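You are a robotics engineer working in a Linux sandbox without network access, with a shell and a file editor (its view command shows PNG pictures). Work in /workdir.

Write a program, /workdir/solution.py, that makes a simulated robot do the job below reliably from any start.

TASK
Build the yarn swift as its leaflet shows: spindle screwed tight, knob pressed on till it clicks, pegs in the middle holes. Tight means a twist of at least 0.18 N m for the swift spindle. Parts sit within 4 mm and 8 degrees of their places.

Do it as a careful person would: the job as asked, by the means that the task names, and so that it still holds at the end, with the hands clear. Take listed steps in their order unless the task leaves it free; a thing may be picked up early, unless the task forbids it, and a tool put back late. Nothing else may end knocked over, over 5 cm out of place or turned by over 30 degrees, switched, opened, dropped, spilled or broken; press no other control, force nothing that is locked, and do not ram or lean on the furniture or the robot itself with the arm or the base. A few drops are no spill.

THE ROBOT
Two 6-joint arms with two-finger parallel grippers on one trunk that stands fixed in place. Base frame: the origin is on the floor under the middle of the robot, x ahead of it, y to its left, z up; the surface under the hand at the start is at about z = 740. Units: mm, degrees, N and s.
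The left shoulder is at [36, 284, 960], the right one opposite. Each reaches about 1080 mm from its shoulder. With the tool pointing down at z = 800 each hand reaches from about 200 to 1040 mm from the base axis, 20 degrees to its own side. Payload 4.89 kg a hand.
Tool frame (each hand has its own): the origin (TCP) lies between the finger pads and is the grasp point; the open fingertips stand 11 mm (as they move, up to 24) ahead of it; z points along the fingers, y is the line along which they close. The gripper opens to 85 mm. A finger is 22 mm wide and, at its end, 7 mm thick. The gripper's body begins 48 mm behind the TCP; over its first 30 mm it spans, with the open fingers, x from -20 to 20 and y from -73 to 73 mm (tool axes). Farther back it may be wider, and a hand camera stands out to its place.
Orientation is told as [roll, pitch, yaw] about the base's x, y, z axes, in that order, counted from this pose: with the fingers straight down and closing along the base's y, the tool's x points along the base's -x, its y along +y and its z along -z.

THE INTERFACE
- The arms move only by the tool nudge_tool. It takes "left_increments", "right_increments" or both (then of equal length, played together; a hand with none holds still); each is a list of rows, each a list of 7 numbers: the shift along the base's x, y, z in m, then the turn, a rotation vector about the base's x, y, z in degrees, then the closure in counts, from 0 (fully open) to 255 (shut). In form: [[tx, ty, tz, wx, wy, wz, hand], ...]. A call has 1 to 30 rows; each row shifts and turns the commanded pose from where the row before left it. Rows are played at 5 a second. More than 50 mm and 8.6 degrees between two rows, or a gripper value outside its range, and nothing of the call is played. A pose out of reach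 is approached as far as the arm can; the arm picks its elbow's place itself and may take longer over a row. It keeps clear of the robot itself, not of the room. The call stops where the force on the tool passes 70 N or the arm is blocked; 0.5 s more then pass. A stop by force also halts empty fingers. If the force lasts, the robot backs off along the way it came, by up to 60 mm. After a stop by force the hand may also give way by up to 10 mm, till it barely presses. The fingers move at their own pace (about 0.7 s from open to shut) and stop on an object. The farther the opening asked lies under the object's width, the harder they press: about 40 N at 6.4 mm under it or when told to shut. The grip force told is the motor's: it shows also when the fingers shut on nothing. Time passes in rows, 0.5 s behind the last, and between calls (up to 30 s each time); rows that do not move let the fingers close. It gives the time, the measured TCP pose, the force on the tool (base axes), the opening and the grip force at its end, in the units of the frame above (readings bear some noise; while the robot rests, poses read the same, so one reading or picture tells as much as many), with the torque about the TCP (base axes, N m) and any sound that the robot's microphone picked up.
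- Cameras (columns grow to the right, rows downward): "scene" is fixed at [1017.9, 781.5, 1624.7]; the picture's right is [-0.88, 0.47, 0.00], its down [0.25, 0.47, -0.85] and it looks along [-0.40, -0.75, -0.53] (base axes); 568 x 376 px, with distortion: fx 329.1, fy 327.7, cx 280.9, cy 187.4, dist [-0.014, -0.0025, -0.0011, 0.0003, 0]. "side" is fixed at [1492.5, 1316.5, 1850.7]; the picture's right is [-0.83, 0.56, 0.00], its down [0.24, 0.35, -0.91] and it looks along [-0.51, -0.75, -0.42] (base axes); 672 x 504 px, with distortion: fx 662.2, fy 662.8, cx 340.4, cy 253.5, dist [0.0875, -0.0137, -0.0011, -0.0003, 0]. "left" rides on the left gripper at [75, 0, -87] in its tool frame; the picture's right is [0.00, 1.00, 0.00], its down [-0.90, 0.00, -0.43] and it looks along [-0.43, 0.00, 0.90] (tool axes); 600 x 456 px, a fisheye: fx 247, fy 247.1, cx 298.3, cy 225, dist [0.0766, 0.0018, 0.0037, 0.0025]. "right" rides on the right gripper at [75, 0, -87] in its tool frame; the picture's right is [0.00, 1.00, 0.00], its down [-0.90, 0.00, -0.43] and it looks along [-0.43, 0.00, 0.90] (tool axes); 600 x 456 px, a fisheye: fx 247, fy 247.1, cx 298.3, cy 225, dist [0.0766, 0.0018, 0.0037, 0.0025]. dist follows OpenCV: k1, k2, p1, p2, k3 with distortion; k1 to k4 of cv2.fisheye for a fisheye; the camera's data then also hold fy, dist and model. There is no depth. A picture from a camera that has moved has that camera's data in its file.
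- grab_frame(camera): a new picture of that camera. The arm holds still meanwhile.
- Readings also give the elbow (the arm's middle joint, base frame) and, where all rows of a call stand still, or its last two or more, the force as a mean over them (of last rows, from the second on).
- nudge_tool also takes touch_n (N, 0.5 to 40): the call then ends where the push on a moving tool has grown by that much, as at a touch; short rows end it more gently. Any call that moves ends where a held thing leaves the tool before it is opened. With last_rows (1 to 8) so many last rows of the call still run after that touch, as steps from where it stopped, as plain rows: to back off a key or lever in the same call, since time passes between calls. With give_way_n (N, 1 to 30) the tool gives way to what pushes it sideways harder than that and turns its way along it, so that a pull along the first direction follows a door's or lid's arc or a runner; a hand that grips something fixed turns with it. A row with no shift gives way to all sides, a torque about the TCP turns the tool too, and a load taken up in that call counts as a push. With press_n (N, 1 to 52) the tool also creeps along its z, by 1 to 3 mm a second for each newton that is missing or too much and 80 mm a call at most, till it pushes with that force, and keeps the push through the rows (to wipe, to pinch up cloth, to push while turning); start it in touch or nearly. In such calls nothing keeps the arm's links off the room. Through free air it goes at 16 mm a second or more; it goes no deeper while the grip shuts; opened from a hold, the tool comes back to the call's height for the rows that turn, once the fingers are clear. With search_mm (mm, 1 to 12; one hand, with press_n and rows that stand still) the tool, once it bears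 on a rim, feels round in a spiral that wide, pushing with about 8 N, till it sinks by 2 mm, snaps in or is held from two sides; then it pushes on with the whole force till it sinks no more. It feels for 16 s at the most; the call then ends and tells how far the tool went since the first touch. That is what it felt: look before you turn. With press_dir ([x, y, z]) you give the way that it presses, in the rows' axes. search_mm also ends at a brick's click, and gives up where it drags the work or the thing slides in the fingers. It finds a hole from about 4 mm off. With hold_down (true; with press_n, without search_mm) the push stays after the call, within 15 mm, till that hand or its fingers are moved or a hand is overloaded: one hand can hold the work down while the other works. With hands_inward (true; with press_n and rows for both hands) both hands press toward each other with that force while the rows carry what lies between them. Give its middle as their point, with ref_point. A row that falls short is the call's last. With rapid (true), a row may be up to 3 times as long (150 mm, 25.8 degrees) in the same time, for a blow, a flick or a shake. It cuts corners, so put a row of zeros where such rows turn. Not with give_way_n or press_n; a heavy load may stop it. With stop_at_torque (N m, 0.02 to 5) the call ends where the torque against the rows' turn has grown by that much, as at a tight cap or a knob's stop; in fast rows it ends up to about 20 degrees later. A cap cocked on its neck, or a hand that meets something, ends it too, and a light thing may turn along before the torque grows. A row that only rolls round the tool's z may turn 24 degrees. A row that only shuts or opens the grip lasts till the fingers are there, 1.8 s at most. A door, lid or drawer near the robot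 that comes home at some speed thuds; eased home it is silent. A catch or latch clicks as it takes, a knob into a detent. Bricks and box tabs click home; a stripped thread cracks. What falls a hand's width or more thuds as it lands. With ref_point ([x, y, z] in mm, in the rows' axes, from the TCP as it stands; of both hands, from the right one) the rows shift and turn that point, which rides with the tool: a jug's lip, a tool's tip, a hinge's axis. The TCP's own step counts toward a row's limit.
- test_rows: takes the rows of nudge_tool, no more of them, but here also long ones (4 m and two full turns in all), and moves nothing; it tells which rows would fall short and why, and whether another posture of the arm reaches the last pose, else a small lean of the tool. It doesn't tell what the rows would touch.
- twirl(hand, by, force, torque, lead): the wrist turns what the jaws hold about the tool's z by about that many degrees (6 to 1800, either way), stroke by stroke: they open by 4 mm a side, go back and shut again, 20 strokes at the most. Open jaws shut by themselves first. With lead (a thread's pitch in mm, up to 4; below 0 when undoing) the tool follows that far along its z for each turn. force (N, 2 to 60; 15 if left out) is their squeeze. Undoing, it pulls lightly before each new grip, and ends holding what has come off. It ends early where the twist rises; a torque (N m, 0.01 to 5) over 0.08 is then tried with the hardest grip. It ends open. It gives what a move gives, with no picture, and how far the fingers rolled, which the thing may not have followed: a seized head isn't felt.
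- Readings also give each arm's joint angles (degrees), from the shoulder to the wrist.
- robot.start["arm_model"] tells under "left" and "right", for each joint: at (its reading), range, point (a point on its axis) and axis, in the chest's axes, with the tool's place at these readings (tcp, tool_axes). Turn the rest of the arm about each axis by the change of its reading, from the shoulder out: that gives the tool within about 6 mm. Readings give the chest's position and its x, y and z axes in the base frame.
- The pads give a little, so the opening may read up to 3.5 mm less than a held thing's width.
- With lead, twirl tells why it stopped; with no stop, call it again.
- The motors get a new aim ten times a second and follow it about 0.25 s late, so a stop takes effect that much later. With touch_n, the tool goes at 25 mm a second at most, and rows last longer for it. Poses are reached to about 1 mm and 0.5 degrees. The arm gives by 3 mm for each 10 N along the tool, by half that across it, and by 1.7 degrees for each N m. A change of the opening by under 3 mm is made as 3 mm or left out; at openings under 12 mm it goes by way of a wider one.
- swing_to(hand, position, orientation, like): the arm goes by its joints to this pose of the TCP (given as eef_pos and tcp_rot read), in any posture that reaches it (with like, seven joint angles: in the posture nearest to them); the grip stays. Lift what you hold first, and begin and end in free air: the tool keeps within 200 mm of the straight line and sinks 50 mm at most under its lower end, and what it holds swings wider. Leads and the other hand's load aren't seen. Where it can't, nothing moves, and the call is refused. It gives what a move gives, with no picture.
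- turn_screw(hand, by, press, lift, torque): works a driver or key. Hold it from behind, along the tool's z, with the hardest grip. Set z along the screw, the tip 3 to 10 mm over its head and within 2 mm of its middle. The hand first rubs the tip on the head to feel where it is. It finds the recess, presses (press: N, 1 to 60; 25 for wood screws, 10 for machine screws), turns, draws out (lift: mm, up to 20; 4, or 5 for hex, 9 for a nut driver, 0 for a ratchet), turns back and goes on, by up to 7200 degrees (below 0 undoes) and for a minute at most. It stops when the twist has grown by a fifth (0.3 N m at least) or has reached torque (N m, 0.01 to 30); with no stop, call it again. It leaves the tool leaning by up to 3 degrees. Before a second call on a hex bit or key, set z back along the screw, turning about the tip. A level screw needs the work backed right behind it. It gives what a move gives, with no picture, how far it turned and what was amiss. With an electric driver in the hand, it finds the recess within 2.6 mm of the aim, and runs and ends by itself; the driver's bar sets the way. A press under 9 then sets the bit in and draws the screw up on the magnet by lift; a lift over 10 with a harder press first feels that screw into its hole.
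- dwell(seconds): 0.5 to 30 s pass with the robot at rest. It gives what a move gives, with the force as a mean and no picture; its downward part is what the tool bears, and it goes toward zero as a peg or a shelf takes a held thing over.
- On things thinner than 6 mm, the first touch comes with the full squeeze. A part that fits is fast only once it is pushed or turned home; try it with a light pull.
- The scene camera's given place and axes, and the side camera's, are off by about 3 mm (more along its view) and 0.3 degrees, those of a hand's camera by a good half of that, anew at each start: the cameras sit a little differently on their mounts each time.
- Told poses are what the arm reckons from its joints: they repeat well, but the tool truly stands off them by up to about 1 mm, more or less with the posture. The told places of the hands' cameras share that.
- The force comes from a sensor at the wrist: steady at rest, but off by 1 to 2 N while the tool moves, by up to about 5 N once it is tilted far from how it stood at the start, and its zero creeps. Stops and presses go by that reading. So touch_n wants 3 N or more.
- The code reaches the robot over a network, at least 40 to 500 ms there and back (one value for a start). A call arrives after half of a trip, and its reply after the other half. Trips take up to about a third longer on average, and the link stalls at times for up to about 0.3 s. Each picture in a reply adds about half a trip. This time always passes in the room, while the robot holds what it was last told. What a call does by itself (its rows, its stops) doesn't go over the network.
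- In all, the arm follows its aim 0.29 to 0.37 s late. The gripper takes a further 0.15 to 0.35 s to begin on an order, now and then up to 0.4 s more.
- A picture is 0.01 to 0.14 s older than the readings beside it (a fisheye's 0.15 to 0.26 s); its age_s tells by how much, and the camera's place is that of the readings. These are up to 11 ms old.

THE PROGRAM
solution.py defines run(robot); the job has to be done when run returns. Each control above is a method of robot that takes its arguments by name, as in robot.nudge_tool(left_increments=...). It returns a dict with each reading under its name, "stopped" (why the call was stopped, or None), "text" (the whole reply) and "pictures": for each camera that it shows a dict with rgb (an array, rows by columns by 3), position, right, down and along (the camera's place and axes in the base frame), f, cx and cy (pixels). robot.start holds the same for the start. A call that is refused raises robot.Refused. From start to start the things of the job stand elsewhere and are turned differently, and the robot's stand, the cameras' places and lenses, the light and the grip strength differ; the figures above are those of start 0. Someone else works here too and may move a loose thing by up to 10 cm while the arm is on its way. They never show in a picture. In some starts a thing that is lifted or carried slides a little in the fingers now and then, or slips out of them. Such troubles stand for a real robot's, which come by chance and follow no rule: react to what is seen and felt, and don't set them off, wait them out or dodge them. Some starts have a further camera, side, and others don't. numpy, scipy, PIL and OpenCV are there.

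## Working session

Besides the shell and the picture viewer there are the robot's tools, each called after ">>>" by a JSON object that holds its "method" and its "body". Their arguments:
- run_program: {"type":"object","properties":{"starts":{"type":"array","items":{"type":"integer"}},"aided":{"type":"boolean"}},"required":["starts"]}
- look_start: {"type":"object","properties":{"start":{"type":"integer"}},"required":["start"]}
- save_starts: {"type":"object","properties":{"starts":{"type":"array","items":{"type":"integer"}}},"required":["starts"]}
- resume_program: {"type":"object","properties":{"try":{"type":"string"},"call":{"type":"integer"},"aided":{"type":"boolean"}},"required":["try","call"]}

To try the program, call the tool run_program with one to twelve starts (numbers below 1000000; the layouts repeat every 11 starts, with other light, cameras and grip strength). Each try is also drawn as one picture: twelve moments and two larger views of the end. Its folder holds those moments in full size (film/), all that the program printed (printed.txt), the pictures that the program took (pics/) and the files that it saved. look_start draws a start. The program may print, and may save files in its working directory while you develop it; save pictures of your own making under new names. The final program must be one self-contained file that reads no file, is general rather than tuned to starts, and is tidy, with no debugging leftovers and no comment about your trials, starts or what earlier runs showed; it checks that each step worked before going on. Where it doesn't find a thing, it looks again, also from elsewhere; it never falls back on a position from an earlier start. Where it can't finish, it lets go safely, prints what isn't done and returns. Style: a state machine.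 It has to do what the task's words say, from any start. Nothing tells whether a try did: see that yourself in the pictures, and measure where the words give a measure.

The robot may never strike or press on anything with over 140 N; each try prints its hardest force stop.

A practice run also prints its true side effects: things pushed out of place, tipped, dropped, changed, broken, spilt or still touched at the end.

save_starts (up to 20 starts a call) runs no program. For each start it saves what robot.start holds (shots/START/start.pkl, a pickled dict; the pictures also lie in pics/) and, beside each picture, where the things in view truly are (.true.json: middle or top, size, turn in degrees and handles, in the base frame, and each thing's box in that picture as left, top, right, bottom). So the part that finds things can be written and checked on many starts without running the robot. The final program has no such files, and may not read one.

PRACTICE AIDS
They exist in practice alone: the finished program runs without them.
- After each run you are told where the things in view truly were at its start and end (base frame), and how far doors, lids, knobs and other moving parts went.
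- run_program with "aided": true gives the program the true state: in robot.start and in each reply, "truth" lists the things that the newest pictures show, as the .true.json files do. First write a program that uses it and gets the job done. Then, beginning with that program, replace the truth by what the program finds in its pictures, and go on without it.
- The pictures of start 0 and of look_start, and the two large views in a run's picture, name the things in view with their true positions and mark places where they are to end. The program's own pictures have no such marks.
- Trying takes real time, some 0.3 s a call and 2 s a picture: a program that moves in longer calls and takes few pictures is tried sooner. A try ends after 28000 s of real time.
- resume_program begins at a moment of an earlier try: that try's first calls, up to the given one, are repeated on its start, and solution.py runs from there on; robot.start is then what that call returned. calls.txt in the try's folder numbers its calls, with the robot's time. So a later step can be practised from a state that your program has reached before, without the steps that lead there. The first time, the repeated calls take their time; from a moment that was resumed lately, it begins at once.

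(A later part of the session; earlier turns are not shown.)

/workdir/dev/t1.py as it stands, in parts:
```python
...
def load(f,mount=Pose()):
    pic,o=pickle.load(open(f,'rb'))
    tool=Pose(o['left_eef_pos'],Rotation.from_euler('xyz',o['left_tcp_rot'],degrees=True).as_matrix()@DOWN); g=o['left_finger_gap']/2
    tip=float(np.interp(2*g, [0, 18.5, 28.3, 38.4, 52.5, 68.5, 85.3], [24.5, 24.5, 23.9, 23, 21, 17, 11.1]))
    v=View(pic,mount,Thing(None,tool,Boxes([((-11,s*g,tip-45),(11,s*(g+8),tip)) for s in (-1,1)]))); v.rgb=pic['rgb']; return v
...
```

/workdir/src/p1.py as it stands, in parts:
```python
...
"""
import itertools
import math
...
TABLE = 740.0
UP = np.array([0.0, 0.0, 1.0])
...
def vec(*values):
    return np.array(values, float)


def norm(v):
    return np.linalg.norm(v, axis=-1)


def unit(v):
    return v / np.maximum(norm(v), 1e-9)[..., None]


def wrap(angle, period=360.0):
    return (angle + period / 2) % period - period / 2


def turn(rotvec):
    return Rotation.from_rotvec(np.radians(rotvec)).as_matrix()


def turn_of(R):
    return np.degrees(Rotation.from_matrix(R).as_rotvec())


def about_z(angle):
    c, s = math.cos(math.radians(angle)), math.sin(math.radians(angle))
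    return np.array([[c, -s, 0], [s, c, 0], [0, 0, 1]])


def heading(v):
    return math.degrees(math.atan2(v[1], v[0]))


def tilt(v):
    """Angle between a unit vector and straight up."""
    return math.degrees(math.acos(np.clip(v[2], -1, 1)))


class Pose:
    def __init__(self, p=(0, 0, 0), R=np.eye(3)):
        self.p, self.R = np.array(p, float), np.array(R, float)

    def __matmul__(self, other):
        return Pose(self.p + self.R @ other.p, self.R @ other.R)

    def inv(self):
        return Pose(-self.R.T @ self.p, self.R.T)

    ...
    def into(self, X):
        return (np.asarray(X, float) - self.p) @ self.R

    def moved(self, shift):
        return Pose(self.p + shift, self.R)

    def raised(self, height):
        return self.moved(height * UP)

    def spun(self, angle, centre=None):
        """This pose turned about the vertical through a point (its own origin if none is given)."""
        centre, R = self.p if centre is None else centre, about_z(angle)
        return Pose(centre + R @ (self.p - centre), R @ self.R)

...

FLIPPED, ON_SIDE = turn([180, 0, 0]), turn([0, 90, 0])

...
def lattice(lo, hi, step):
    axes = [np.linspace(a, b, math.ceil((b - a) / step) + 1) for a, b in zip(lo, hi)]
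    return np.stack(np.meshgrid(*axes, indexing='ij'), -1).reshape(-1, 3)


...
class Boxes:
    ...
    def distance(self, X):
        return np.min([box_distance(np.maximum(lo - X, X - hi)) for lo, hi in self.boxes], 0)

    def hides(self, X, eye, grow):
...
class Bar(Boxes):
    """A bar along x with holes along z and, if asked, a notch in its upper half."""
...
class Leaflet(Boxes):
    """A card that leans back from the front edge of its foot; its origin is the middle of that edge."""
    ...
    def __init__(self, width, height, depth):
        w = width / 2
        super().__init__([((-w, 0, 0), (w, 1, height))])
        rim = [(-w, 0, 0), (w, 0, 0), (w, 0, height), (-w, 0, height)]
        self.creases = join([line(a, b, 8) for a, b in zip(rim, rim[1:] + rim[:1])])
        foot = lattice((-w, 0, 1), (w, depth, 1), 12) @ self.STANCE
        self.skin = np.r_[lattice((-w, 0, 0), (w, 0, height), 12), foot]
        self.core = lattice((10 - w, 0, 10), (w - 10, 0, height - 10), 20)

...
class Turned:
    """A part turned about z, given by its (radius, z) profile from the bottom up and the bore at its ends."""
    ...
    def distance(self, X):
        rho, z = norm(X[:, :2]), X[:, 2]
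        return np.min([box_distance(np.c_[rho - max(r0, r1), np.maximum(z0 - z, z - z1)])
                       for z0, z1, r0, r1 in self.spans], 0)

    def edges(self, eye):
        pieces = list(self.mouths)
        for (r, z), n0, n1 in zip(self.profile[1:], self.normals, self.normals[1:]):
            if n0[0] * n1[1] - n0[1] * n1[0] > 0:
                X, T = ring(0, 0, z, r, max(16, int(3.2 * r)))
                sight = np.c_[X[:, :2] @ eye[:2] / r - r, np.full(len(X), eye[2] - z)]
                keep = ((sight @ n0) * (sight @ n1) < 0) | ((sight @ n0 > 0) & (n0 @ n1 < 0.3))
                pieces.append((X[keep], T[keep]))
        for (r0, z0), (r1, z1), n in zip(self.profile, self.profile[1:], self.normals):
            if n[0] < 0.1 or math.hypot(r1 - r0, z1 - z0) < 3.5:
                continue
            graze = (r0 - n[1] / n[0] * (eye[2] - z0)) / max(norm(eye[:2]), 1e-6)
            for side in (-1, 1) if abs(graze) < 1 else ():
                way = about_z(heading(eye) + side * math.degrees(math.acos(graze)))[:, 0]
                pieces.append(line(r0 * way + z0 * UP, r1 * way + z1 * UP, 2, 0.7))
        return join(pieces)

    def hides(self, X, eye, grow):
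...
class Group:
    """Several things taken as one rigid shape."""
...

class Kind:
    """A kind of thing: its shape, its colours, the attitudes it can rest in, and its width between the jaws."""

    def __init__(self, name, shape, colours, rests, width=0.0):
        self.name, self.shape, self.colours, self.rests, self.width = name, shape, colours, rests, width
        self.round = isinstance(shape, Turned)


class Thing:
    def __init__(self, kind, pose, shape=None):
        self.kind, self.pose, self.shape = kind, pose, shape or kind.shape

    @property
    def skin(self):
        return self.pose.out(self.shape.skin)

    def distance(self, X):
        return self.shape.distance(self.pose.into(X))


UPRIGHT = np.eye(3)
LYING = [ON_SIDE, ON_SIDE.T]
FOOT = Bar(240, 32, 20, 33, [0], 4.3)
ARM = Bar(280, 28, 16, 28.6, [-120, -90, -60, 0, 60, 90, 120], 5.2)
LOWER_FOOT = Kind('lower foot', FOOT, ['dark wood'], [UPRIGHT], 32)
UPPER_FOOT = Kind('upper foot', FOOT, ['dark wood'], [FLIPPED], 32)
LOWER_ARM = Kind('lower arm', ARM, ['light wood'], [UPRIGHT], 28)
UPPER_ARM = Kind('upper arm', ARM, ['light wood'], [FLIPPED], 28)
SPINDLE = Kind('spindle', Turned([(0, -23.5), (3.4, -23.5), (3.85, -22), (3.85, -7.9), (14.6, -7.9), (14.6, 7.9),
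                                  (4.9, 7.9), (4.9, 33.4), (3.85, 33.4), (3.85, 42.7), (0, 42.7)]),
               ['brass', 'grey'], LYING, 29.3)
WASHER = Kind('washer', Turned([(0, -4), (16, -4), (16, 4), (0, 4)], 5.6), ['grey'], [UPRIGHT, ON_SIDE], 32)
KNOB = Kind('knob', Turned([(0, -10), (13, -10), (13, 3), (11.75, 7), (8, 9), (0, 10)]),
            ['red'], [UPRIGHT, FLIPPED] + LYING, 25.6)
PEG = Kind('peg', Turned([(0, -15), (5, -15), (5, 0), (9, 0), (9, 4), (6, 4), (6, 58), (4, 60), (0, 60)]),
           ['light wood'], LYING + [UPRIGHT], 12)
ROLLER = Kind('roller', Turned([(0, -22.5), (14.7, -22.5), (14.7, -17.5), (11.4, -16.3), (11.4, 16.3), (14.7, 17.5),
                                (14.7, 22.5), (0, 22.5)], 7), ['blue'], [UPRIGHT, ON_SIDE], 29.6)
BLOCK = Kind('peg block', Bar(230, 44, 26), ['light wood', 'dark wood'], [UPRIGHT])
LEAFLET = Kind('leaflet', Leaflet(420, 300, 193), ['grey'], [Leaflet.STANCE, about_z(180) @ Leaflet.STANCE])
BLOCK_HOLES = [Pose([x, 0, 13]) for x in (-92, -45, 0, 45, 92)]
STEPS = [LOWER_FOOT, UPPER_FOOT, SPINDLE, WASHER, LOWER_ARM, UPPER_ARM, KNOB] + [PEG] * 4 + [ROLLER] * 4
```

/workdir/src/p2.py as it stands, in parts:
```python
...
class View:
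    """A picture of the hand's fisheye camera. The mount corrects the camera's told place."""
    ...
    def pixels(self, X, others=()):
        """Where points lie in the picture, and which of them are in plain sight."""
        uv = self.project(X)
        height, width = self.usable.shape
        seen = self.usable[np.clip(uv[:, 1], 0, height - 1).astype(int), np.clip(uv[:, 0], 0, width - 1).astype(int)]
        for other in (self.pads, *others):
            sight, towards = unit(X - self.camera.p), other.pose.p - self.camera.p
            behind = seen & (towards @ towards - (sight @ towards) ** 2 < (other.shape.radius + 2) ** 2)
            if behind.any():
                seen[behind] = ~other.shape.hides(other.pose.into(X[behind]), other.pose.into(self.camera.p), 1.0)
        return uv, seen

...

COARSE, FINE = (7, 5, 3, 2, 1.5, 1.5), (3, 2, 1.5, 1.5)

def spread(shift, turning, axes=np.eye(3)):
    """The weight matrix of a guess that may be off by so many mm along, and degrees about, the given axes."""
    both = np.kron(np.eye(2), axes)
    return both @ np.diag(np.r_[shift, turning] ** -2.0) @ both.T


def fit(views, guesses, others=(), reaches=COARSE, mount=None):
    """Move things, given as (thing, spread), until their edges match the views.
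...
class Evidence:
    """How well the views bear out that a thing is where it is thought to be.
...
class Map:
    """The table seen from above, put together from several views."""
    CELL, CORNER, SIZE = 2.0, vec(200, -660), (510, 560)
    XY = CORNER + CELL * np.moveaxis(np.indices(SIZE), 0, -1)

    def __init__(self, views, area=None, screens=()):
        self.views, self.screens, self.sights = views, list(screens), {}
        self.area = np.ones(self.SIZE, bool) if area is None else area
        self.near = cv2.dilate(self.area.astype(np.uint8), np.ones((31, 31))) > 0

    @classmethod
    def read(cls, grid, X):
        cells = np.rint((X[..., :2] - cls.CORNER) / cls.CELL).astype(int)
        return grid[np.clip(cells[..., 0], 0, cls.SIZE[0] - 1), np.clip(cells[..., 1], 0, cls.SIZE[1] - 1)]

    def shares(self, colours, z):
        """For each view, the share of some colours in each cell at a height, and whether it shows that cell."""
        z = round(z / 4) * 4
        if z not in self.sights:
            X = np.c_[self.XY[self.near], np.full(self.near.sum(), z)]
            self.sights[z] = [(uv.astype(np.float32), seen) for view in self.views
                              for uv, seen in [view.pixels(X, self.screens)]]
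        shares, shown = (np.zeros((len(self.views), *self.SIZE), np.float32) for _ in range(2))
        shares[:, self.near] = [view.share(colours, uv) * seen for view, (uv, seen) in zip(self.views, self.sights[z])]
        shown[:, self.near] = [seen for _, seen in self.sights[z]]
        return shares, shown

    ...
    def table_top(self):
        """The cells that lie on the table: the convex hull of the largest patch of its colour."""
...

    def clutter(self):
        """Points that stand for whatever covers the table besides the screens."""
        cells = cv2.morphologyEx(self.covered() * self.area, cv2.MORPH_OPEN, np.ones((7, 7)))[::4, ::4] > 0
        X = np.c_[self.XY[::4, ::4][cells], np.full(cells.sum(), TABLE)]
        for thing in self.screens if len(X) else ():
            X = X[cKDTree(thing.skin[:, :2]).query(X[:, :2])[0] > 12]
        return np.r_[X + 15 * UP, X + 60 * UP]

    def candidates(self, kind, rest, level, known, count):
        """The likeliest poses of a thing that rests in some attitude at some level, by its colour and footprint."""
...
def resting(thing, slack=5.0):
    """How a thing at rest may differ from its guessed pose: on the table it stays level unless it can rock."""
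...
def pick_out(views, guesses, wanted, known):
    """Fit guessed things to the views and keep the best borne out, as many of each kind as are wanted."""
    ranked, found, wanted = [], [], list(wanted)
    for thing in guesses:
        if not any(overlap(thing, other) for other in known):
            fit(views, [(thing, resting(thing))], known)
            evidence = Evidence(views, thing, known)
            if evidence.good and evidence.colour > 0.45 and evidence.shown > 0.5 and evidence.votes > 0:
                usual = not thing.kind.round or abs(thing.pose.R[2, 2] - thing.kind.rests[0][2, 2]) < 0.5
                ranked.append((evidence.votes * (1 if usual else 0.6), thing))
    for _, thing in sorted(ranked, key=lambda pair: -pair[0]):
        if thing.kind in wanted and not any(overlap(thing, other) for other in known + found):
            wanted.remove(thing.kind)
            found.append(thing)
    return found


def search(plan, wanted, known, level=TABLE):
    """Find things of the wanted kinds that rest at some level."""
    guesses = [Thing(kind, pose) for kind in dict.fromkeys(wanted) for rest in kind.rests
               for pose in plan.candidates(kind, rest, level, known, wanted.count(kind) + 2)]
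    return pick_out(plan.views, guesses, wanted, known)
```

```bash
cd /workdir && python3 - <<'E'
s=open('src/p1.py').read()
s=s.replace("foot = lattice((-w, 0, 1), (w, depth, 1), 12)","foot = lattice((-w, -4, 1), (w, depth - 4, 1), 12)")
a=s.index('class Kind:'); b=s.index('class Thing:')
s=s[:a]+'''class Kind:
    """A kind of thing: its shape, its colours, the attitudes it rests in (the usual one first) and how it is held.

    width: between the jaws; hold: where along its axis it is held; depth: how far the fingertips reach past that.
    """

    def __init__(self, name, shape, colours, rests, width=0.0, hold=0.0, depth=0.0):
        self.name, self.shape, self.colours, self.rests = name, shape, colours, rests
        self.width, self.hold, self.depth = width, hold, depth
        self.round = isinstance(shape, Turned)


'''+s[b:]
a=s.index('UPRIGHT = np.eye(3)')
s=s[:a]+'''FOOT = Bar(240, 32, 20, 33, [0], 4.3)
ARM = Bar(280, 28, 16, 28.6, [-120, -90, -60, 0, 60, 90, 120], 5.2)
LOWER_FOOT = Kind('lower foot', FOOT, ['dark wood'], [UPRIGHT], 32, 0, 7)
UPPER_FOOT = Kind('upper foot', FOOT, ['dark wood'], [FLIPPED], 32, 0, 7)
LOWER_ARM = Kind('lower arm', ARM, ['light wood'], [UPRIGHT], 28, 0, 5.5)
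UPPER_ARM = Kind('upper arm', ARM, ['light wood'], [FLIPPED], 28, 0, 5.5)
SPINDLE = Kind('spindle', Turned([(0, -23.5), (3.4, -23.5), (3.85, -22), (3.85, -7.9), (14.6, -7.9), (14.6, 7.9),
                                  (4.9, 7.9), (4.9, 33.4), (3.85, 33.4), (3.85, 42.7), (0, 42.7)]),
               ['brass', 'grey'], [ON_SIDE, ON_SIDE.T], 29.3, 0, 6)
WASHER = Kind('washer', Turned([(0, -4), (16, -4), (16, 4), (0, 4)], 5.6), ['grey'], [UPRIGHT, ON_SIDE], 32, 0, 2.2)
KNOB = Kind('knob', Turned([(0, -10), (13, -10), (13, 3), (11.75, 7), (8, 9), (0, 10)]),
            ['red'], [UPRIGHT, FLIPPED, ON_SIDE, ON_SIDE.T], 25.6, -3, 4)
PEG = Kind('peg', Turned([(0, -15), (5, -15), (5, 0), (9, 0), (9, 4), (6, 4), (6, 58), (4, 60), (0, 60)]),
           ['light wood'], [ON_SIDE, ON_SIDE.T, UPRIGHT], 12, 46, 12)
ROLLER = Kind('roller', Turned([(0, -22.5), (14.7, -22.5), (14.7, -17.5), (11.4, -16.3), (11.4, 16.3), (14.7, 17.5),
                                (14.7, 22.5), (0, 22.5)], 7), ['blue'], [UPRIGHT, ON_SIDE], 29.6, 20, 15)
BLOCK = Kind('peg block', Bar(230, 44, 26), ['light wood', 'dark wood'], [UPRIGHT])
LEAFLET = Kind('leaflet', Leaflet(420, 300, 193), ['grey'], [Leaflet.STANCE, about_z(180) @ Leaflet.STANCE])
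SWIFT = Kind('swift', None, ['dark wood', 'light wood', 'brass', 'grey', 'red', 'blue'], [UPRIGHT])
BLOCK_HOLES = [Pose([x, 0, 13]) for x in (-92, -45, 0, 45, 92)]

STEPS = [LOWER_FOOT, UPPER_FOOT, SPINDLE, WASHER, LOWER_ARM, UPPER_ARM, KNOB] + [PEG] * 4 + [ROLLER] * 4
SPINNING = (LOWER_ARM, UPPER_ARM, PEG, ROLLER)

# Where a part goes: on which parts, over which points of them, at what height, and how far it slides into place.
Seat = collections.namedtuple('Seat', 'hosts points z lead')
SEATS = {
    UPPER_FOOT: Seat([LOWER_FOOT], [(0, 0, 0)], TABLE + 10, 20),
    SPINDLE: Seat([UPPER_FOOT], [(0, 0, 0)], TABLE + 34, 10),
    WASHER: Seat([SPINDLE], [(0, 0, 38)], TABLE + 40, 35),
    LOWER_ARM: Seat([SPINDLE], [(0, 0, 38)], TABLE + 52, 27),
    UPPER_ARM: Seat([LOWER_ARM], [(0, 0, 0)], TABLE + 52, 19),
    KNOB: Seat([SPINDLE], [(0, 0, 38)], TABLE + 73.3, 8),
    PEG: Seat([LOWER_ARM, UPPER_ARM], [(-90, 0, 0), (90, 0, 0)], TABLE + 60, 15),
    ROLLER: Seat([PEG], [(0, 0, 56)], TABLE + 86.5, 57),
}
SCREWED_HOME = TABLE + 28
'''
s=s.replace("FLIPPED, ON_SIDE = turn([180, 0, 0]), turn([0, 90, 0])","UPRIGHT, FLIPPED, ON_SIDE = np.eye(3), turn([180, 0, 0]), turn([0, 90, 0])")
s=s.replace("import itertools","import collections\nimport itertools")
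s=s.replace('''def tilt(v):''','''def towards(angle):
    return about_z(angle)[:, 0]


def tilt(v):''')
s=s.replace('''class Pose:''','''def stood_up(R):
    """Axes turned the shortest way until their z points up."""
    return turn(unit(np.cross(R[:, 2], UP)) * tilt(R[:, 2])) @ R


class Pose:''')
s=s.replace("way = about_z(heading(eye) + side * math.degrees(math.acos(graze)))[:, 0]","way = towards(heading(eye) + side * math.degrees(math.acos(graze)))")
open('src/p1.py','w').write(s)
s=open('src/p2.py').read()
s=s.replace("sight, towards = unit(X - self.camera.p), other.pose.p - self.camera.p","sight, offset = unit(X - self.camera.p), other.pose.p - self.camera.p").replace("(towards @ towards - (sight @ towards) ** 2","(offset @ offset - (sight @ offset) ** 2")
s=s.replace("COARSE, FINE = (7, 5, 3, 2, 1.5, 1.5), (3, 2, 1.5, 1.5)","WIDE, COARSE, FINE = (12, 9, 7, 5, 3, 2, 1.5, 1.5), (7, 5, 3, 2, 1.5, 1.5), (3, 2, 1.5, 1.5)")
s=s.replace("            fit(views, [(thing, resting(thing))], known)\n","            fit(views, [(thing, resting(thing))], known, WIDE if thing.kind is LEAFLET else COARSE)\n")
s=s.replace('''    def shares(self, colours, z):''','''    @classmethod
    def spacing(cls, *point_sets):
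        """Each cell's distance from the nearest of some points."""
        empty = np.ones(cls.SIZE, np.uint8)
        for X in point_sets:
            empty[cls.cells(X)] = 0
        return np.minimum(cls.CELL * cv2.distanceTransform(empty, cv2.DIST_L2, cv2.DIST_MASK_PRECISE), 1000)

    def shares(self, colours, z):''')
s=s.replace('''    def read(cls, grid, X):
        cells = np.rint((X[..., :2] - cls.CORNER) / cls.CELL).astype(int)
        return grid[np.clip(cells[..., 0], 0, cls.SIZE[0] - 1), np.clip(cells[..., 1], 0, cls.SIZE[1] - 1)]''','''    def cells(cls, X):
        cells = np.rint((X[..., :2] - cls.CORNER) / cls.CELL).astype(int)
        return np.clip(cells[..., 0], 0, cls.SIZE[0] - 1), np.clip(cells[..., 1], 0, cls.SIZE[1] - 1)''')
s=s.replace('''    def clutter(self):
        """Points that stand for whatever covers the table besides the screens."""''','''    def clutter(self, height):
        """Points that stand for whatever covers the table besides the screens, taken to be of some height."""''').replace("return np.r_[X + 15 * UP, X + 60 * UP]","return np.concatenate([X + z * UP for z in range(15, height, 40)])")
open('src/p2.py','w').write(s)
E
cat > src/p3.py <<'E'


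# ---------------------------------------------------------------- the arm

DOWN = np.diag([-1.0, 1.0, -1.0])
SHOULDER = vec(60, 420, 960)  # where the left arm's first two axes meet
CAMERA = vec(75, 0, -87)  # in the tool's frame
OPEN = 85.3


class Setback(Exception):
    """A step did not work. The job may go on after a new look."""


def tool(yaw, lean=(0, 0)):
    """The tool's axes: pointing down, turned by a yaw, then leaning its tip so many degrees along x and y."""
    return turn([lean[1], -lean[0], 0]) @ about_z(yaw) @ DOWN


def yaw_and_lean(R):
    lean = unit(R[:2, 2]) * tilt(-R[:, 2])
    return heading((turn([-lean[1], lean[0], 0]) @ R @ DOWN)[:, 0]), lean


def outward(p):
    return unit((p - SHOULDER) * (1, 1, 0))


def fingertip(gap):
    """How far the fingertips stand ahead of the TCP."""
    return float(np.interp(gap, [18.5, 28.3, 38.4, 52.5, 68.5, OPEN], [24.5, 23.9, 23, 21, 17, 11.1]))


def pads(gap, tip):
    return Boxes([((-11, side * gap / 2, tip - 40), (11, side * (gap / 2 + 7.5), tip)) for side in (-1, 1)])


def gripper_body(gap, tip):
    knuckles = [((-20, side * gap / 2, tip - 62), (20, side * (gap / 2 + 31), tip - 34)) for side in (-1, 1)]
    return Boxes(knuckles + [((-20, -68, -95), (20, 68, -50)), ((-40, -44, -145), (40, 44, -66)),
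                             ((38, -25, -125), (98, 25, -74))])


class Posture:
    """The left arm at a tool pose: its reach to spare, its first and last joint angles, and its outer links."""

    def __init__(self, pose):
        x, z = pose.R[:, 0], pose.R[:, 2]
        wrist = pose.p - 242 * z - SHOULDER
        self.swing = -heading(wrist) - math.degrees(math.asin(min(1, 134 / norm(wrist[:2]))))
        ahead, aside = towards(-self.swing), towards(90 - self.swing)
        link = unit(np.cross(z, aside))
        self.roll = heading([-link @ x, np.cross(link, x) @ z])
        out, up = (wrist - 100 * link) @ ahead, (wrist - 100 * link)[2]
        span = math.hypot(out, up)
        self.spare = 817 - span if abs(self.roll) < 168 and abs(z @ aside) < 0.87 else -100
        rise = math.atan2(up, out) + math.acos(np.clip((span ** 2 + 425 ** 2 - 392 ** 2) / (850 * span), -1, 1))
        elbow = SHOULDER + 425 * (math.cos(rise) * ahead + math.sin(rise) * UP)
        wrist, knee = SHOULDER + wrist, SHOULDER + wrist - 100 * link
        self.links = [(pose.p - 160 * z, wrist - 15 * z, 46), (wrist, knee - 15 * link, 46),
                      (knee, knee + 140 * aside, 46), (knee + 127 * aside, elbow, 52)]


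def path(start, goal, step=45.0, turning=8.0):
    """Poses from one pose to another; the tool turns the way round that its last joint allows."""
    (yaw0, lean0), (yaw1, lean1) = yaw_and_lean(start.R), yaw_and_lean(goal.R)
    a, b = Posture(start), Posture(goal)
    rough = (b.roll - b.swing) - (a.roll - a.swing)
    yaw = rough + wrap(yaw1 - yaw0 - rough)
    count = max(1, math.ceil(norm(goal.p - start.p) / step), math.ceil((abs(yaw) + norm(lean1 - lean0)) / turning))
    return [Pose(start.p + t * (goal.p - start.p), tool(yaw0 + t * yaw, lean0 + t * (lean1 - lean0)))
            for t in np.arange(1, count + 1) / count]


class Hand:
    def __init__(self, robot, name):
        self.robot, self.name, self.reply = robot, name, robot.start
        self.aim, self.closure, self.mount, self.sounds = self.pose, 0.0, Pose(), []

    def read(self, key):
        return self.reply[f'{self.name}_{key}']

    @property
    def pose(self):
        return Pose(self.read('eef_pos'), Rotation.from_euler('xyz', self.read('tcp_rot'), degrees=True).as_matrix() @ DOWN)

    @property
    def gap(self):
        return self.read('finger_gap')

    def play(self, poses, **options):
        """Send the tool through poses. Gives the reason if it was stopped on the way."""
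        for first in range(0, len(poses), 30):
            chunk = poses[first:first + 30]
            rows = [[*map(float, np.r_[(b.p - a.p) / 1000, turn_of(b.R @ a.R.T)]), self.closure]
                    for a, b in zip([self.aim] + chunk, chunk)]
            self.reply = self.robot.nudge_tool(**{f'{self.name}_increments': rows}, **options)
            self.sounds += [text for text in self.reply['text'].splitlines() if text.startswith('heard')]
            stopped, self.aim = self.reply['stopped'], chunk[-1]
            if stopped or 'press_n' in options or norm(self.pose.p - self.aim.p) > 5:
                self.aim = self.pose
            if stopped:
                return stopped
        return None

    def go(self, *stops, step=45.0):
        """Move through free air, pausing at each corner."""
        poses = []
        for start, goal in zip((self.aim, *stops), stops):
            poses += poses[-1:] + path(start, goal, step)
        stopped = self.play(poses)
        if stopped or norm(self.pose.p - stops[-1].p) > 6:
            raise Setback(f'the hand did not get there: {stopped or "out of reach"}')

    def settle(self, goal):
        """Go to a pose nearby and trim away what the arm leaves undone."""
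        self.go(goal, step=20)
        for _ in range(3):
            shift, turning = goal.p - self.pose.p, turn_of(goal.R @ self.pose.R.T)
            if np.abs(shift).max() < 0.55 and np.abs(turning).max() < 0.35:
                break
            shift, turning = shift - np.clip(shift, -0.2, 0.2), turning - np.clip(turning, -0.15, 0.15)
            self.aim = Pose(goal.p - shift, turn(-turning) @ goal.R)
            self.go(goal)

    def feel_down(self, z, touch=5, step=4):
        """Lower the TCP to a height, or until it touches something."""
        return self.play(path(self.aim, self.aim.raised(z - self.aim.p[2]), step), touch_n=touch)

    def press(self, force, poses=(), **options):
        return self.play(list(poses) or [self.aim] * 3, press_n=force, press_dir=[0, 0, -1], **options)

    def open_to(self, gap):
        self.closure = float(np.clip(255 * (1 - gap / OPEN), 0, 255))
        self.play([self.aim] * 2)

    def holds(self, kind):
        return self.closure == 255 and abs(self.gap - kind.width) < 3.6

    def look(self):
        self.play([self.aim])
        picture = self.robot.grab_frame(camera=self.name)['pictures'][self.name]
        return View(picture, self.mount, Thing(None, self.pose, pads(self.gap, fingertip(self.gap))))


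class Space:
    """Tells how much room the arm has among things."""
    PLENTY = 14.0

    def __init__(self, things, clutter):
        self.points = np.concatenate([thing.skin for thing in things] + [clutter])
        self.margins = np.concatenate([np.full(len(thing.shape.skin), 9.0 * (thing.kind is LEAFLET)) for thing in things]
                                      + [np.full(len(clutter), 6.0)])

    def clearance(self, shape, pose):
        near = norm(self.points - pose.p) < shape.radius + 30
        return (shape.distance(pose.into(self.points[near])) - self.margins[near]).min(initial=30)

    def room(self, pose, width, spare=0.0):
        """Clearance beyond what is needed, with the jaws opened by `spare` more than `width`; below 0 it won't do."""
        posture = Posture(pose)
        fingers, body = (shape(width + spare, fingertip(width)) for shape in (pads, gripper_body))
        if posture.spare < 4 or pose.out(fingers.corners)[:, 2].min() < TABLE + 1 \
                or pose.out(body.corners)[:, 2].min() < TABLE + 5:
            return -1.0
        room = min(self.clearance(fingers, pose) - 1, self.clearance(body, pose) - 3, self.PLENTY)
        for a, b, radius in posture.links if room > 0 else ():
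            high = self.points[:, 2] > min(a[2], b[2]) - radius - 35
            X = self.points[high] - a
            along = np.clip(X @ (b - a) / norm(b - a) ** 2, 0, 1)
            room = min(room, (norm(X - along[:, None] * (b - a)) - self.margins[high]).min(initial=999) - radius - 8,
                       min(a[2], b[2]) - radius - TABLE - 10)
        return room

    def access(self, pose, width, spare, rise):
        """The least room on the way straight down to a pose."""
        room = self.PLENTY
        for height in (0, rise / 2, rise):
            room = min(room, self.room(pose.raised(height), width, spare)) if room > 0 else room
        return room

    def route(self, start, goal, gap, load=None, floor=0.0):
        """Stops that lead up from the start, across at the lowest clear height, and down to the goal.

        The load is a thing in the tool's frame.
        """
        def climb(pose, z):
            top = over = pose.raised(max(0, z - pose.p[2]))
            for _ in range(40):
                top = top.raised(-8) if Posture(top).spare < 4 and top.p[2] > pose.p[2] + 8 else top
                over = over.moved(-10 * outward(over.p)) if Posture(over).spare < 12 else over
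                if Posture(top).spare >= 4 and Posture(over).spare >= 12:
                    break
            return [top] if top is over else [top, over]

        def clear(pose, margin):
            if load is not None:
                carried = pose @ load.pose
                if min(self.clearance(load.shape, carried), carried.out(load.shape.skin)[:, 2].min() - TABLE) < margin + 6:
                    return False
            return self.room(pose, gap) > margin

        lowest = max(floor, min(start.p[2], goal.p[2]))
        for margin, z in itertools.product((10, 2), np.arange(lowest, max(1130, lowest + 1), 15)):
            up, down = climb(start, z), climb(goal, z)[::-1]
            if clear(up[-1], margin) and clear(down[0], margin):
                for via in ([], [Pose(up[-1].p, down[0].R)], [Pose(down[0].p, up[-1].R)]):
                    stops = up + via + down
                    if all(clear(pose, margin) for a, b in zip(stops, stops[1:]) for pose in path(a, b, 18)):
                        return [b for a, b in zip([start] + stops, stops + [goal])
                                if norm(b.p - a.p) + norm(turn_of(b.R @ a.R.T)) > 0.5] or [goal]
        raise Setback('there is no clear way for the hand')
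E
cat > src/p4.py <<'E'


# ---------------------------------------------------------------- planning

# A part taken at `grip` with the jaws `spare` wider than it, and put at `target`, on a host's point or on the table.
Move = collections.namedtuple('Move', 'part grip spare target host point', defaults=(None, None))
HOVER = 35.0
LET_GO = 11.0


def grip_at(kind, point, R):
    """The tool pose with given axes that holds a part at a point, with the fingertips clear of the table."""
    tip = fingertip(kind.width)
    pose = Pose(point - (tip - kind.depth) * R[:, 2], R)
    return pose.raised(max(0, TABLE + 1.9 - pose.out(pads(kind.width, tip).corners)[:, 2].min()))


def grips(thing, for_fitting):
    """Ways to hold a thing, as (cost, the thing's pose, tool pose). Those for fitting let it be pressed into place."""
    kind, pose = thing.kind, thing.pose
    if not kind.round:
        level = pose.R @ kind.rests[0]
        offsets = [(40, 0)] + ([] if for_fitting else [(80, 4), (kind.shape.half[0] - 17, 8)])
        for (offset, cost), end, away, lean in itertools.product(offsets, (0, 180), (0, 180), (0, 15, 30, 42, -15, -30)):
            R = level @ about_z(end) @ tool(away, (-lean, 0))
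            yield cost + abs(lean) / 4 + away / 20, pose, grip_at(kind, pose.p + offset * level @ towards(end), R)
        return
    poses = [pose] + ([pose @ Pose(R=FLIPPED)] if kind in (WASHER, ROLLER) else [])
    for pose in (p for p in poses if len(poses) == 1 or tilt(p.R[:, 2]) < 110):
        slant, point = tilt(pose.R[:, 2]), pose.out([0, 0, kind.hold])
        if slant < 20 or slant > 160:
            for yaw, lean in itertools.product(range(0, 360, 15), (0, 20, -20, 42, -42)):
                yield abs(lean) / 2, pose, grip_at(kind, point, tool(yaw, lean * towards(yaw)))
        else:
            yaw = heading(-pose.R[:, 2])
            leans = [(slant - 35, 0), (slant - 45, 4), (slant - 28, 4)] if for_fitting else [(0, 0), (25, 6), (-25, 6)]
            for (lean, cost), flip in itertools.product(leans, (0, 180)):
                if lean < 65:
                    yield cost, pose, grip_at(kind, point, tool(yaw + flip, lean * towards(yaw)))


def spokes(site, length, angles):
    """Points along lines that run out from a site at some angles."""
    return np.concatenate([site.p + np.arange(length, -1, -8)[:, None] * towards(site.yaw + a) for a in angles])


def feet_lines(site, angles=(0, 90, 180, 270)):
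    return spokes(site, 112, angles)


def arm_lines(site):
    return spokes(site, 130, (45, 135, 225, 315))


def berth(kind):
    """How far a loose part must keep from the middle lines of the swift's feet and of its arms."""
    return 26 if kind.round else 21, 35 if kind in (KNOB, ROLLER, PEG) else 0


class Scene:
    """What is known of the table: the loose parts, the things that stay put, and the swift as far as it is built."""

    def __init__(self):
        self.loose, self.fixtures, self.built = [], [], []
        self.clutter, self.inland, self.site = np.zeros((0, 3)), None, None
        self.failed_grips = []

    @property
    def things(self):
        return self.fixtures + self.built + self.loose

    def without(self, *left_out):
        return [thing for thing in self.things if thing not in left_out]

    def space(self, *left_out):
        return Space(self.without(*left_out), self.clutter)

    def part(self, kind):
        return next(thing for thing in self.built if thing.kind is kind)

    def in_block(self, thing):
        return thing.kind is PEG and tilt(thing.pose.R[:, 2]) < 20 and thing.pose.p[2] > TABLE + 20

    def detect(self, views):
        """Find all things afresh. Gives the kinds of the parts that were not found."""
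        top = Map(views).table_top()
        if top.sum() < 10000:
            return STEPS[len(self.built):]
        self.inland = Map.spacing(Map.XY[~top]) - Map.spacing(Map.XY[top])
        before, self.loose = self.fixtures, []
        self.fixtures = search(Map(views, top), [LEAFLET], []) or [t for t in before if t.kind is LEAFLET]
        plan, tall_clutter = Map(views, top, self.fixtures), not self.fixtures
        if self.built and not self.locate_swift(views):
            self.search_swift(plan)
        self.fixtures += search(plan, [BLOCK], self.things) or [t for t in before if t.kind is BLOCK]
        missing = STEPS[len(self.built):]

        def keep(found):
            self.loose += found
            for thing in found:
                missing.remove(thing.kind)

        for block in [t for t in self.fixtures if t.kind is BLOCK and PEG in missing]:
            keep(pick_out(views, [Thing(PEG, block.pose @ hole) for hole in BLOCK_HOLES], missing, self.things))
        for level, is_round in itertools.product((0, 22, 40, 60), (False, True)):
            keep(search(plan, [kind for kind in missing if kind.round == is_round], self.things, TABLE + level))
        self.clutter = Map(views, top, self.things).clutter(280 if tall_clutter else 70)
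        return missing

    def locate_swift(self, views, others=()):
        """Fit the standing and the spinning half of the swift to the views. Tells whether they bear it out."""
        for spinning in (False, True):
            members = [t for t in self.built if (t.kind in SPINNING) == spinning]
            if not members:
                continue
            origin = Pose([*self.built[0].pose.p[:2], members[0].pose.p[2]])
            group, rest, tries = Group(members, origin), self.without(*members) + list(others), []
            rocking = 1 if spinning else 0.01
            for spin in sorted(range(-42, 43, 6), key=abs):
                half = Thing(SWIFT, origin.spun(spin), group)
                fit(views, [(half, spread((4, 4, 0.2), (rocking, rocking, 4)))], rest)
                tries.append((Evidence(views, half, rest), half.pose))
                if tries[-1][0].good and tries[-1][0].edges > 0.55:
                    break
            evidence, pose = max(tries, key=lambda pair: (pair[0].good, pair[0].edges))
            if not evidence.good and (spinning or evidence.shown > 0.15) and (spinning or len(self.built) < 5):
                return False
            for thing in members if evidence.good else ():
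                thing.pose = pose @ origin.inv() @ thing.pose
        self.site = Pose([*self.built[0].pose.p[:2], TABLE], about_z(self.built[0].pose.yaw))
        return True

    def search_swift(self, plan):
        """Look for the swift where it is no longer in its place."""
        places = [thing.pose for thing in self.built]
        for pose in plan.candidates(LOWER_FOOT, UPRIGHT, TABLE, self.fixtures, 4) + [places[0]]:
            for thing, place in zip(self.built, places):
                thing.pose = pose @ places[0].inv() @ place
            if self.locate_swift(plan.views):
                return

    def choose_site(self):
        """Pick the place and turn for the swift that has room, is in reach, and has the fewest parts in its way."""
        centres = Map.XY[::4, ::4].reshape(-1, 2)
        centres = centres[(norm(centres - SHOULDER[:2]) < 830) & (self.inland[Map.cells(centres)] > 70)]
        standing = Map.spacing(self.clutter, *[t.skin for t in self.fixtures])
        tall = Map.spacing(self.clutter, *[t.skin for t in self.things if t.kind is LEAFLET or self.in_block(t)])
        parts = [(t, Map.spacing(t.skin)) for t in self.loose if t.kind is not LOWER_FOOT and not self.in_block(t)]
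        foot = next(t for t in self.loose if t.kind is LOWER_FOOT)
        best = []
        for yaw in range(0, 180, 5):
            site = Pose(R=about_z(yaw))
            lower, feet, arms = (Map.cells(centres[:, None] + X[:, :2])
                                 for X in (feet_lines(site, (0, 180)), feet_lines(site), arm_lines(site)))
            margin = np.min([standing[feet].min(1) - 17, tall[arms].min(1) - 18, self.inland[feet].min(1) - 6], 0)
            cost = 0.02 * norm(centres - foot.pose.p[:2]) + 0.01 * abs(wrap(yaw - foot.pose.yaw, 180))
            for thing, spacing in parts:
                from_feet, from_arms = berth(thing.kind)
                room = spacing[lower if thing.kind is UPPER_FOOT else feet].min(1) - from_feet
                if thing.kind.round:
                    room = np.minimum(room, spacing[arms].min(1) - from_arms if from_arms else room)
                    cost += np.where(room < 4, 14, np.maximum(0, 14 - room) / 2)
                else:
                    margin = np.minimum(margin, room + 4)
            far = norm(centres[:, None] + spokes(site, 90, (45, 135, 225, 315))[:, :2] - SHOULDER[:2]).max(1)
            cost += np.maximum(0, 24 - margin) ** 2 / 8 + np.maximum(0, far - 850) ** 2 / 80 + 1000 * (margin < 4)
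            best += [(cost[i], Pose([*centres[i], TABLE], about_z(yaw))) for i in np.argsort(cost)[:1]]
        cost, self.site = min(best, key=lambda pair: pair[0], default=(1000, None))
        if cost >= 1000:
            raise Setback('there is no room to build the swift')

    def in_the_way(self, thing):
        spacing, (from_feet, from_arms) = Map.spacing(thing.skin), berth(thing.kind)
        return thing.kind.round and not self.in_block(thing) and (
            spacing[Map.cells(feet_lines(self.site))].min() < from_feet
            or spacing[Map.cells(arm_lines(self.site))].min() < from_arms)

    def seat(self, kind, host, point, R):
        """The pose of a part on its host, with its axes as near to R as the seat allows."""
        if host is None:
            p, yaw, period = self.site.p + kind.shape.half[2] * UP, self.site.yaw, 180
        else:
            p = vec(*host.pose.out(point)[:2], SEATS[kind].z)
            yaw, period = (self.site.yaw + 45, 90) if kind is LOWER_ARM else (host.pose.yaw + 90, 180)
        if kind.round:
            return Pose(p, stood_up(R))
        return Pose(p, about_z(heading(R[:, 0]) + wrap(yaw - heading(R[:, 0]), period)) @ kind.rests[0])

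    def free_seats(self, kind):
        if kind not in SEATS:
            return [(None, None)]
        return [(host, point) for host in self.built if host.kind in SEATS[kind].hosts for point in SEATS[kind].points
                if all(norm((t.pose.p - host.pose.out(point))[:2]) > 20 for t in self.built if t.kind is kind)]

    def usable_grips(self, part, space, for_fitting, roll):
        """The grips that have room, cheapest first, as (cost, the part's pose, tool pose, spare opening)."""
        usable = []
        for cost, pose, grip in grips(part, for_fitting):
            posture = Posture(grip)
            for spare, extra in ((16, 0), (8, 6)) if posture.spare > 4 else ():
                room = space.access(grip, part.kind.width, spare, HOVER)
                if room > 0:
                    cost += extra + 1.5 * (Space.PLENTY - room) + max(0, 25 - posture.spare) / 3
                    cost += abs(posture.roll - roll) / 90 + abs(posture.roll) / 60
                    cost += 8 * sum(norm(grip.p - g.p) + norm(turn_of(grip.R @ g.R.T)) < 30 for g in self.failed_grips)
                    usable.append((cost, pose, grip, spare))
                    break
        return sorted(usable, key=lambda option: option[0])

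    def plan_fitting(self, part, space, roll=0.0):
        """The best move that takes a part straight to a seat, or None."""
        kind, best = part.kind, (math.inf, None)
        rise = (SEATS[kind].lead if kind in SEATS else 0) + 14
        seats = [(host, point, self.space(part, host) if kind in (SPINDLE, WASHER) else space)
                 for host, point in self.free_seats(kind)]
        for cost, pose, grip, spare in self.usable_grips(part, space, True, roll)[:12]:
            if cost >= best[0] or (kind.round and tilt(pose.R[:, 2]) > 135):
                continue
            grip_roll = Posture(grip).roll
            for (host, point, around), spin in itertools.product(seats, range(0, 360, 15 if kind.round else 90)):
                target = self.seat(kind, host, point, about_z(spin) @ pose.R)
                there = target @ pose.inv() @ grip
                posture = Posture(there)
                total = cost + abs(posture.roll - grip_roll) / 60 + max(0, 40 - posture.spare) / 4
                if total < best[0]:
                    room = around.access(there, kind.width, LET_GO, rise)
                    total += (Space.PLENTY - room) / 2
                    if room > 0 and total < best[0]:
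                        best = total, Move(part, grip, spare, target, host, point)
        return best[1]

    def spots(self, part):
        """Free places on the table for a part, best first."""
        kind, R = part.kind, part.pose.R
        if not kind.round:
            turns = [about_z(part.pose.yaw + a) @ kind.rests[0] for a in range(-90, 90, 10)]
        elif tilt(R[:, 2]) < 20 or (tilt(R[:, 2]) > 160 and kind is not KNOB):
            turns = [stood_up(R) if tilt(R[:, 2]) < 20 else FLIPPED]
        else:
            level = about_z(heading(R[:, 2])) @ turn([0, 90 - tilt(R[:, 2]), 0]) @ about_z(-heading(R[:, 2])) @ R
            turns = [about_z(a) @ level for a in range(-180, 180, 30)]
        spacing = Map.spacing(self.clutter, *[t.skin for t in self.without(part)])
        from_feet, from_arms = berth(kind)
        spacing = np.minimum(spacing, Map.spacing(feet_lines(self.site)) - from_feet + 8)
        spacing = np.minimum(spacing, Map.spacing(arm_lines(self.site)) - from_arms + 8) if from_arms else spacing
        centres = Map.XY[::6, ::6].reshape(-1, 2)
        centres = centres[(norm(centres - SHOULDER[:2]) < 960) & (self.inland[Map.cells(centres)] > 45)]
        spots = []
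        for axes in turns:
            skin = kind.shape.skin @ axes.T
            cells = Map.cells(centres[:, None] + skin[::5, :2])
            room = spacing[cells].min(1)
            cost = norm(centres - part.pose.p[:2]) / 15 + norm(turn_of(axes @ R.T)) / 20 + np.maximum(0, 34 - room) / 1.5
            cost += np.maximum(0, norm(centres - SHOULDER[:2]) - 860) / 6 + np.maximum(0, 40 - self.inland[cells].min(1)) / 8
            spots += [(cost[i], (*centres[i], TABLE - skin[:, 2].min()), axes) for i in np.flatnonzero(room > 13)]
        return [Pose(p, axes) for _, p, axes in sorted(spots, key=lambda spot: spot[0])[:400]]

    def plan_shift(self, part, space, roll, to_fit):
        """The best move that puts a part on a free spot, or None. If asked, it must be ready to be fitted from there."""
        kind, options = part.kind, self.usable_grips(part, space, False, roll)
        for spot in self.spots(part) if options else ():
            if to_fit and not self.usable_grips(Thing(kind, spot), space, True, roll):
                continue
            for _, pose, grip, spare in options[:40]:
                for spin in sorted(range(-180, 180, 30), key=abs) if tilt(spot.R[:, 2]) < 20 and kind.round else (0,):
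                    target = spot.spun(spin) @ part.pose.inv() @ pose
                    if space.access((target @ pose.inv() @ grip).raised(0.5), kind.width, LET_GO, HOVER) > 3:
                        return Move(part, grip, spare, target), pose
        return None

    def plan_drag(self, bar, space):
        """Where the shut fingers can press on a far bar's nearer end and draw it in: (tool pose, shift), or None."""
        ends = [bar.pose.out([side * (bar.shape.half[0] - 14), 0, 0]) for side in (-1, 1)]
        point = min(ends, key=lambda p: norm(p - SHOULDER)) + bar.shape.half[2] * UP
        corners, way = pads(0, fingertip(0)).corners, outward(point)
        free = Map.spacing(self.clutter, *[t.skin for t in self.without(bar)])
        pull = max([0] + [d for d in range(15, 76, 10) if free[Map.cells(point - np.arange(d + 1)[:, None] * way)].min() > 24])
        for lean, twist in itertools.product((20, 30, 40, 47), (0, 160, -160)) if pull else ():
            R = tool(heading(way) + twist, lean * way)
            tips = corners @ R.T
            pose = Pose(point - tips[tips[:, 2] < tips[:, 2].min() + 3].mean(0), R)
            if all(space.access(pose.moved(-d * way), 0, 0, 20) > 0 for d in (0, pull / 2, pull)):
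                return pose, -pull * way
        return None

    def viewpoint(self, point, distance, yaw):
        """A tool pose from which the camera sees a point from above, turned as near to a yaw as there is room for."""
        space, screens = self.space(), [t for t in self.fixtures if t.kind is LEAFLET]
        for back, lean, twist in itertools.product((0, 50, 100), (0, 15, 30, 45), (0, 45, -45, 90, -90, 135, -135, 180)):
            R = tool(yaw + twist, lean * outward(point))
            eye = point - (distance + back) * R @ vec(-0.25, 0, 0.97)
            pose = Pose(eye - R @ CAMERA, R)
            hidden = any(t.shape.hides(t.pose.into([point]), t.pose.into(eye), 25)[0] for t in screens)
            if pose.p[2] > TABLE + 135 and not hidden and Posture(pose).spare > 12 and space.room(pose, OPEN) > 10:
                return pose
        raise Setback('there is no place to look from')
E
```

```text
(no output)
```

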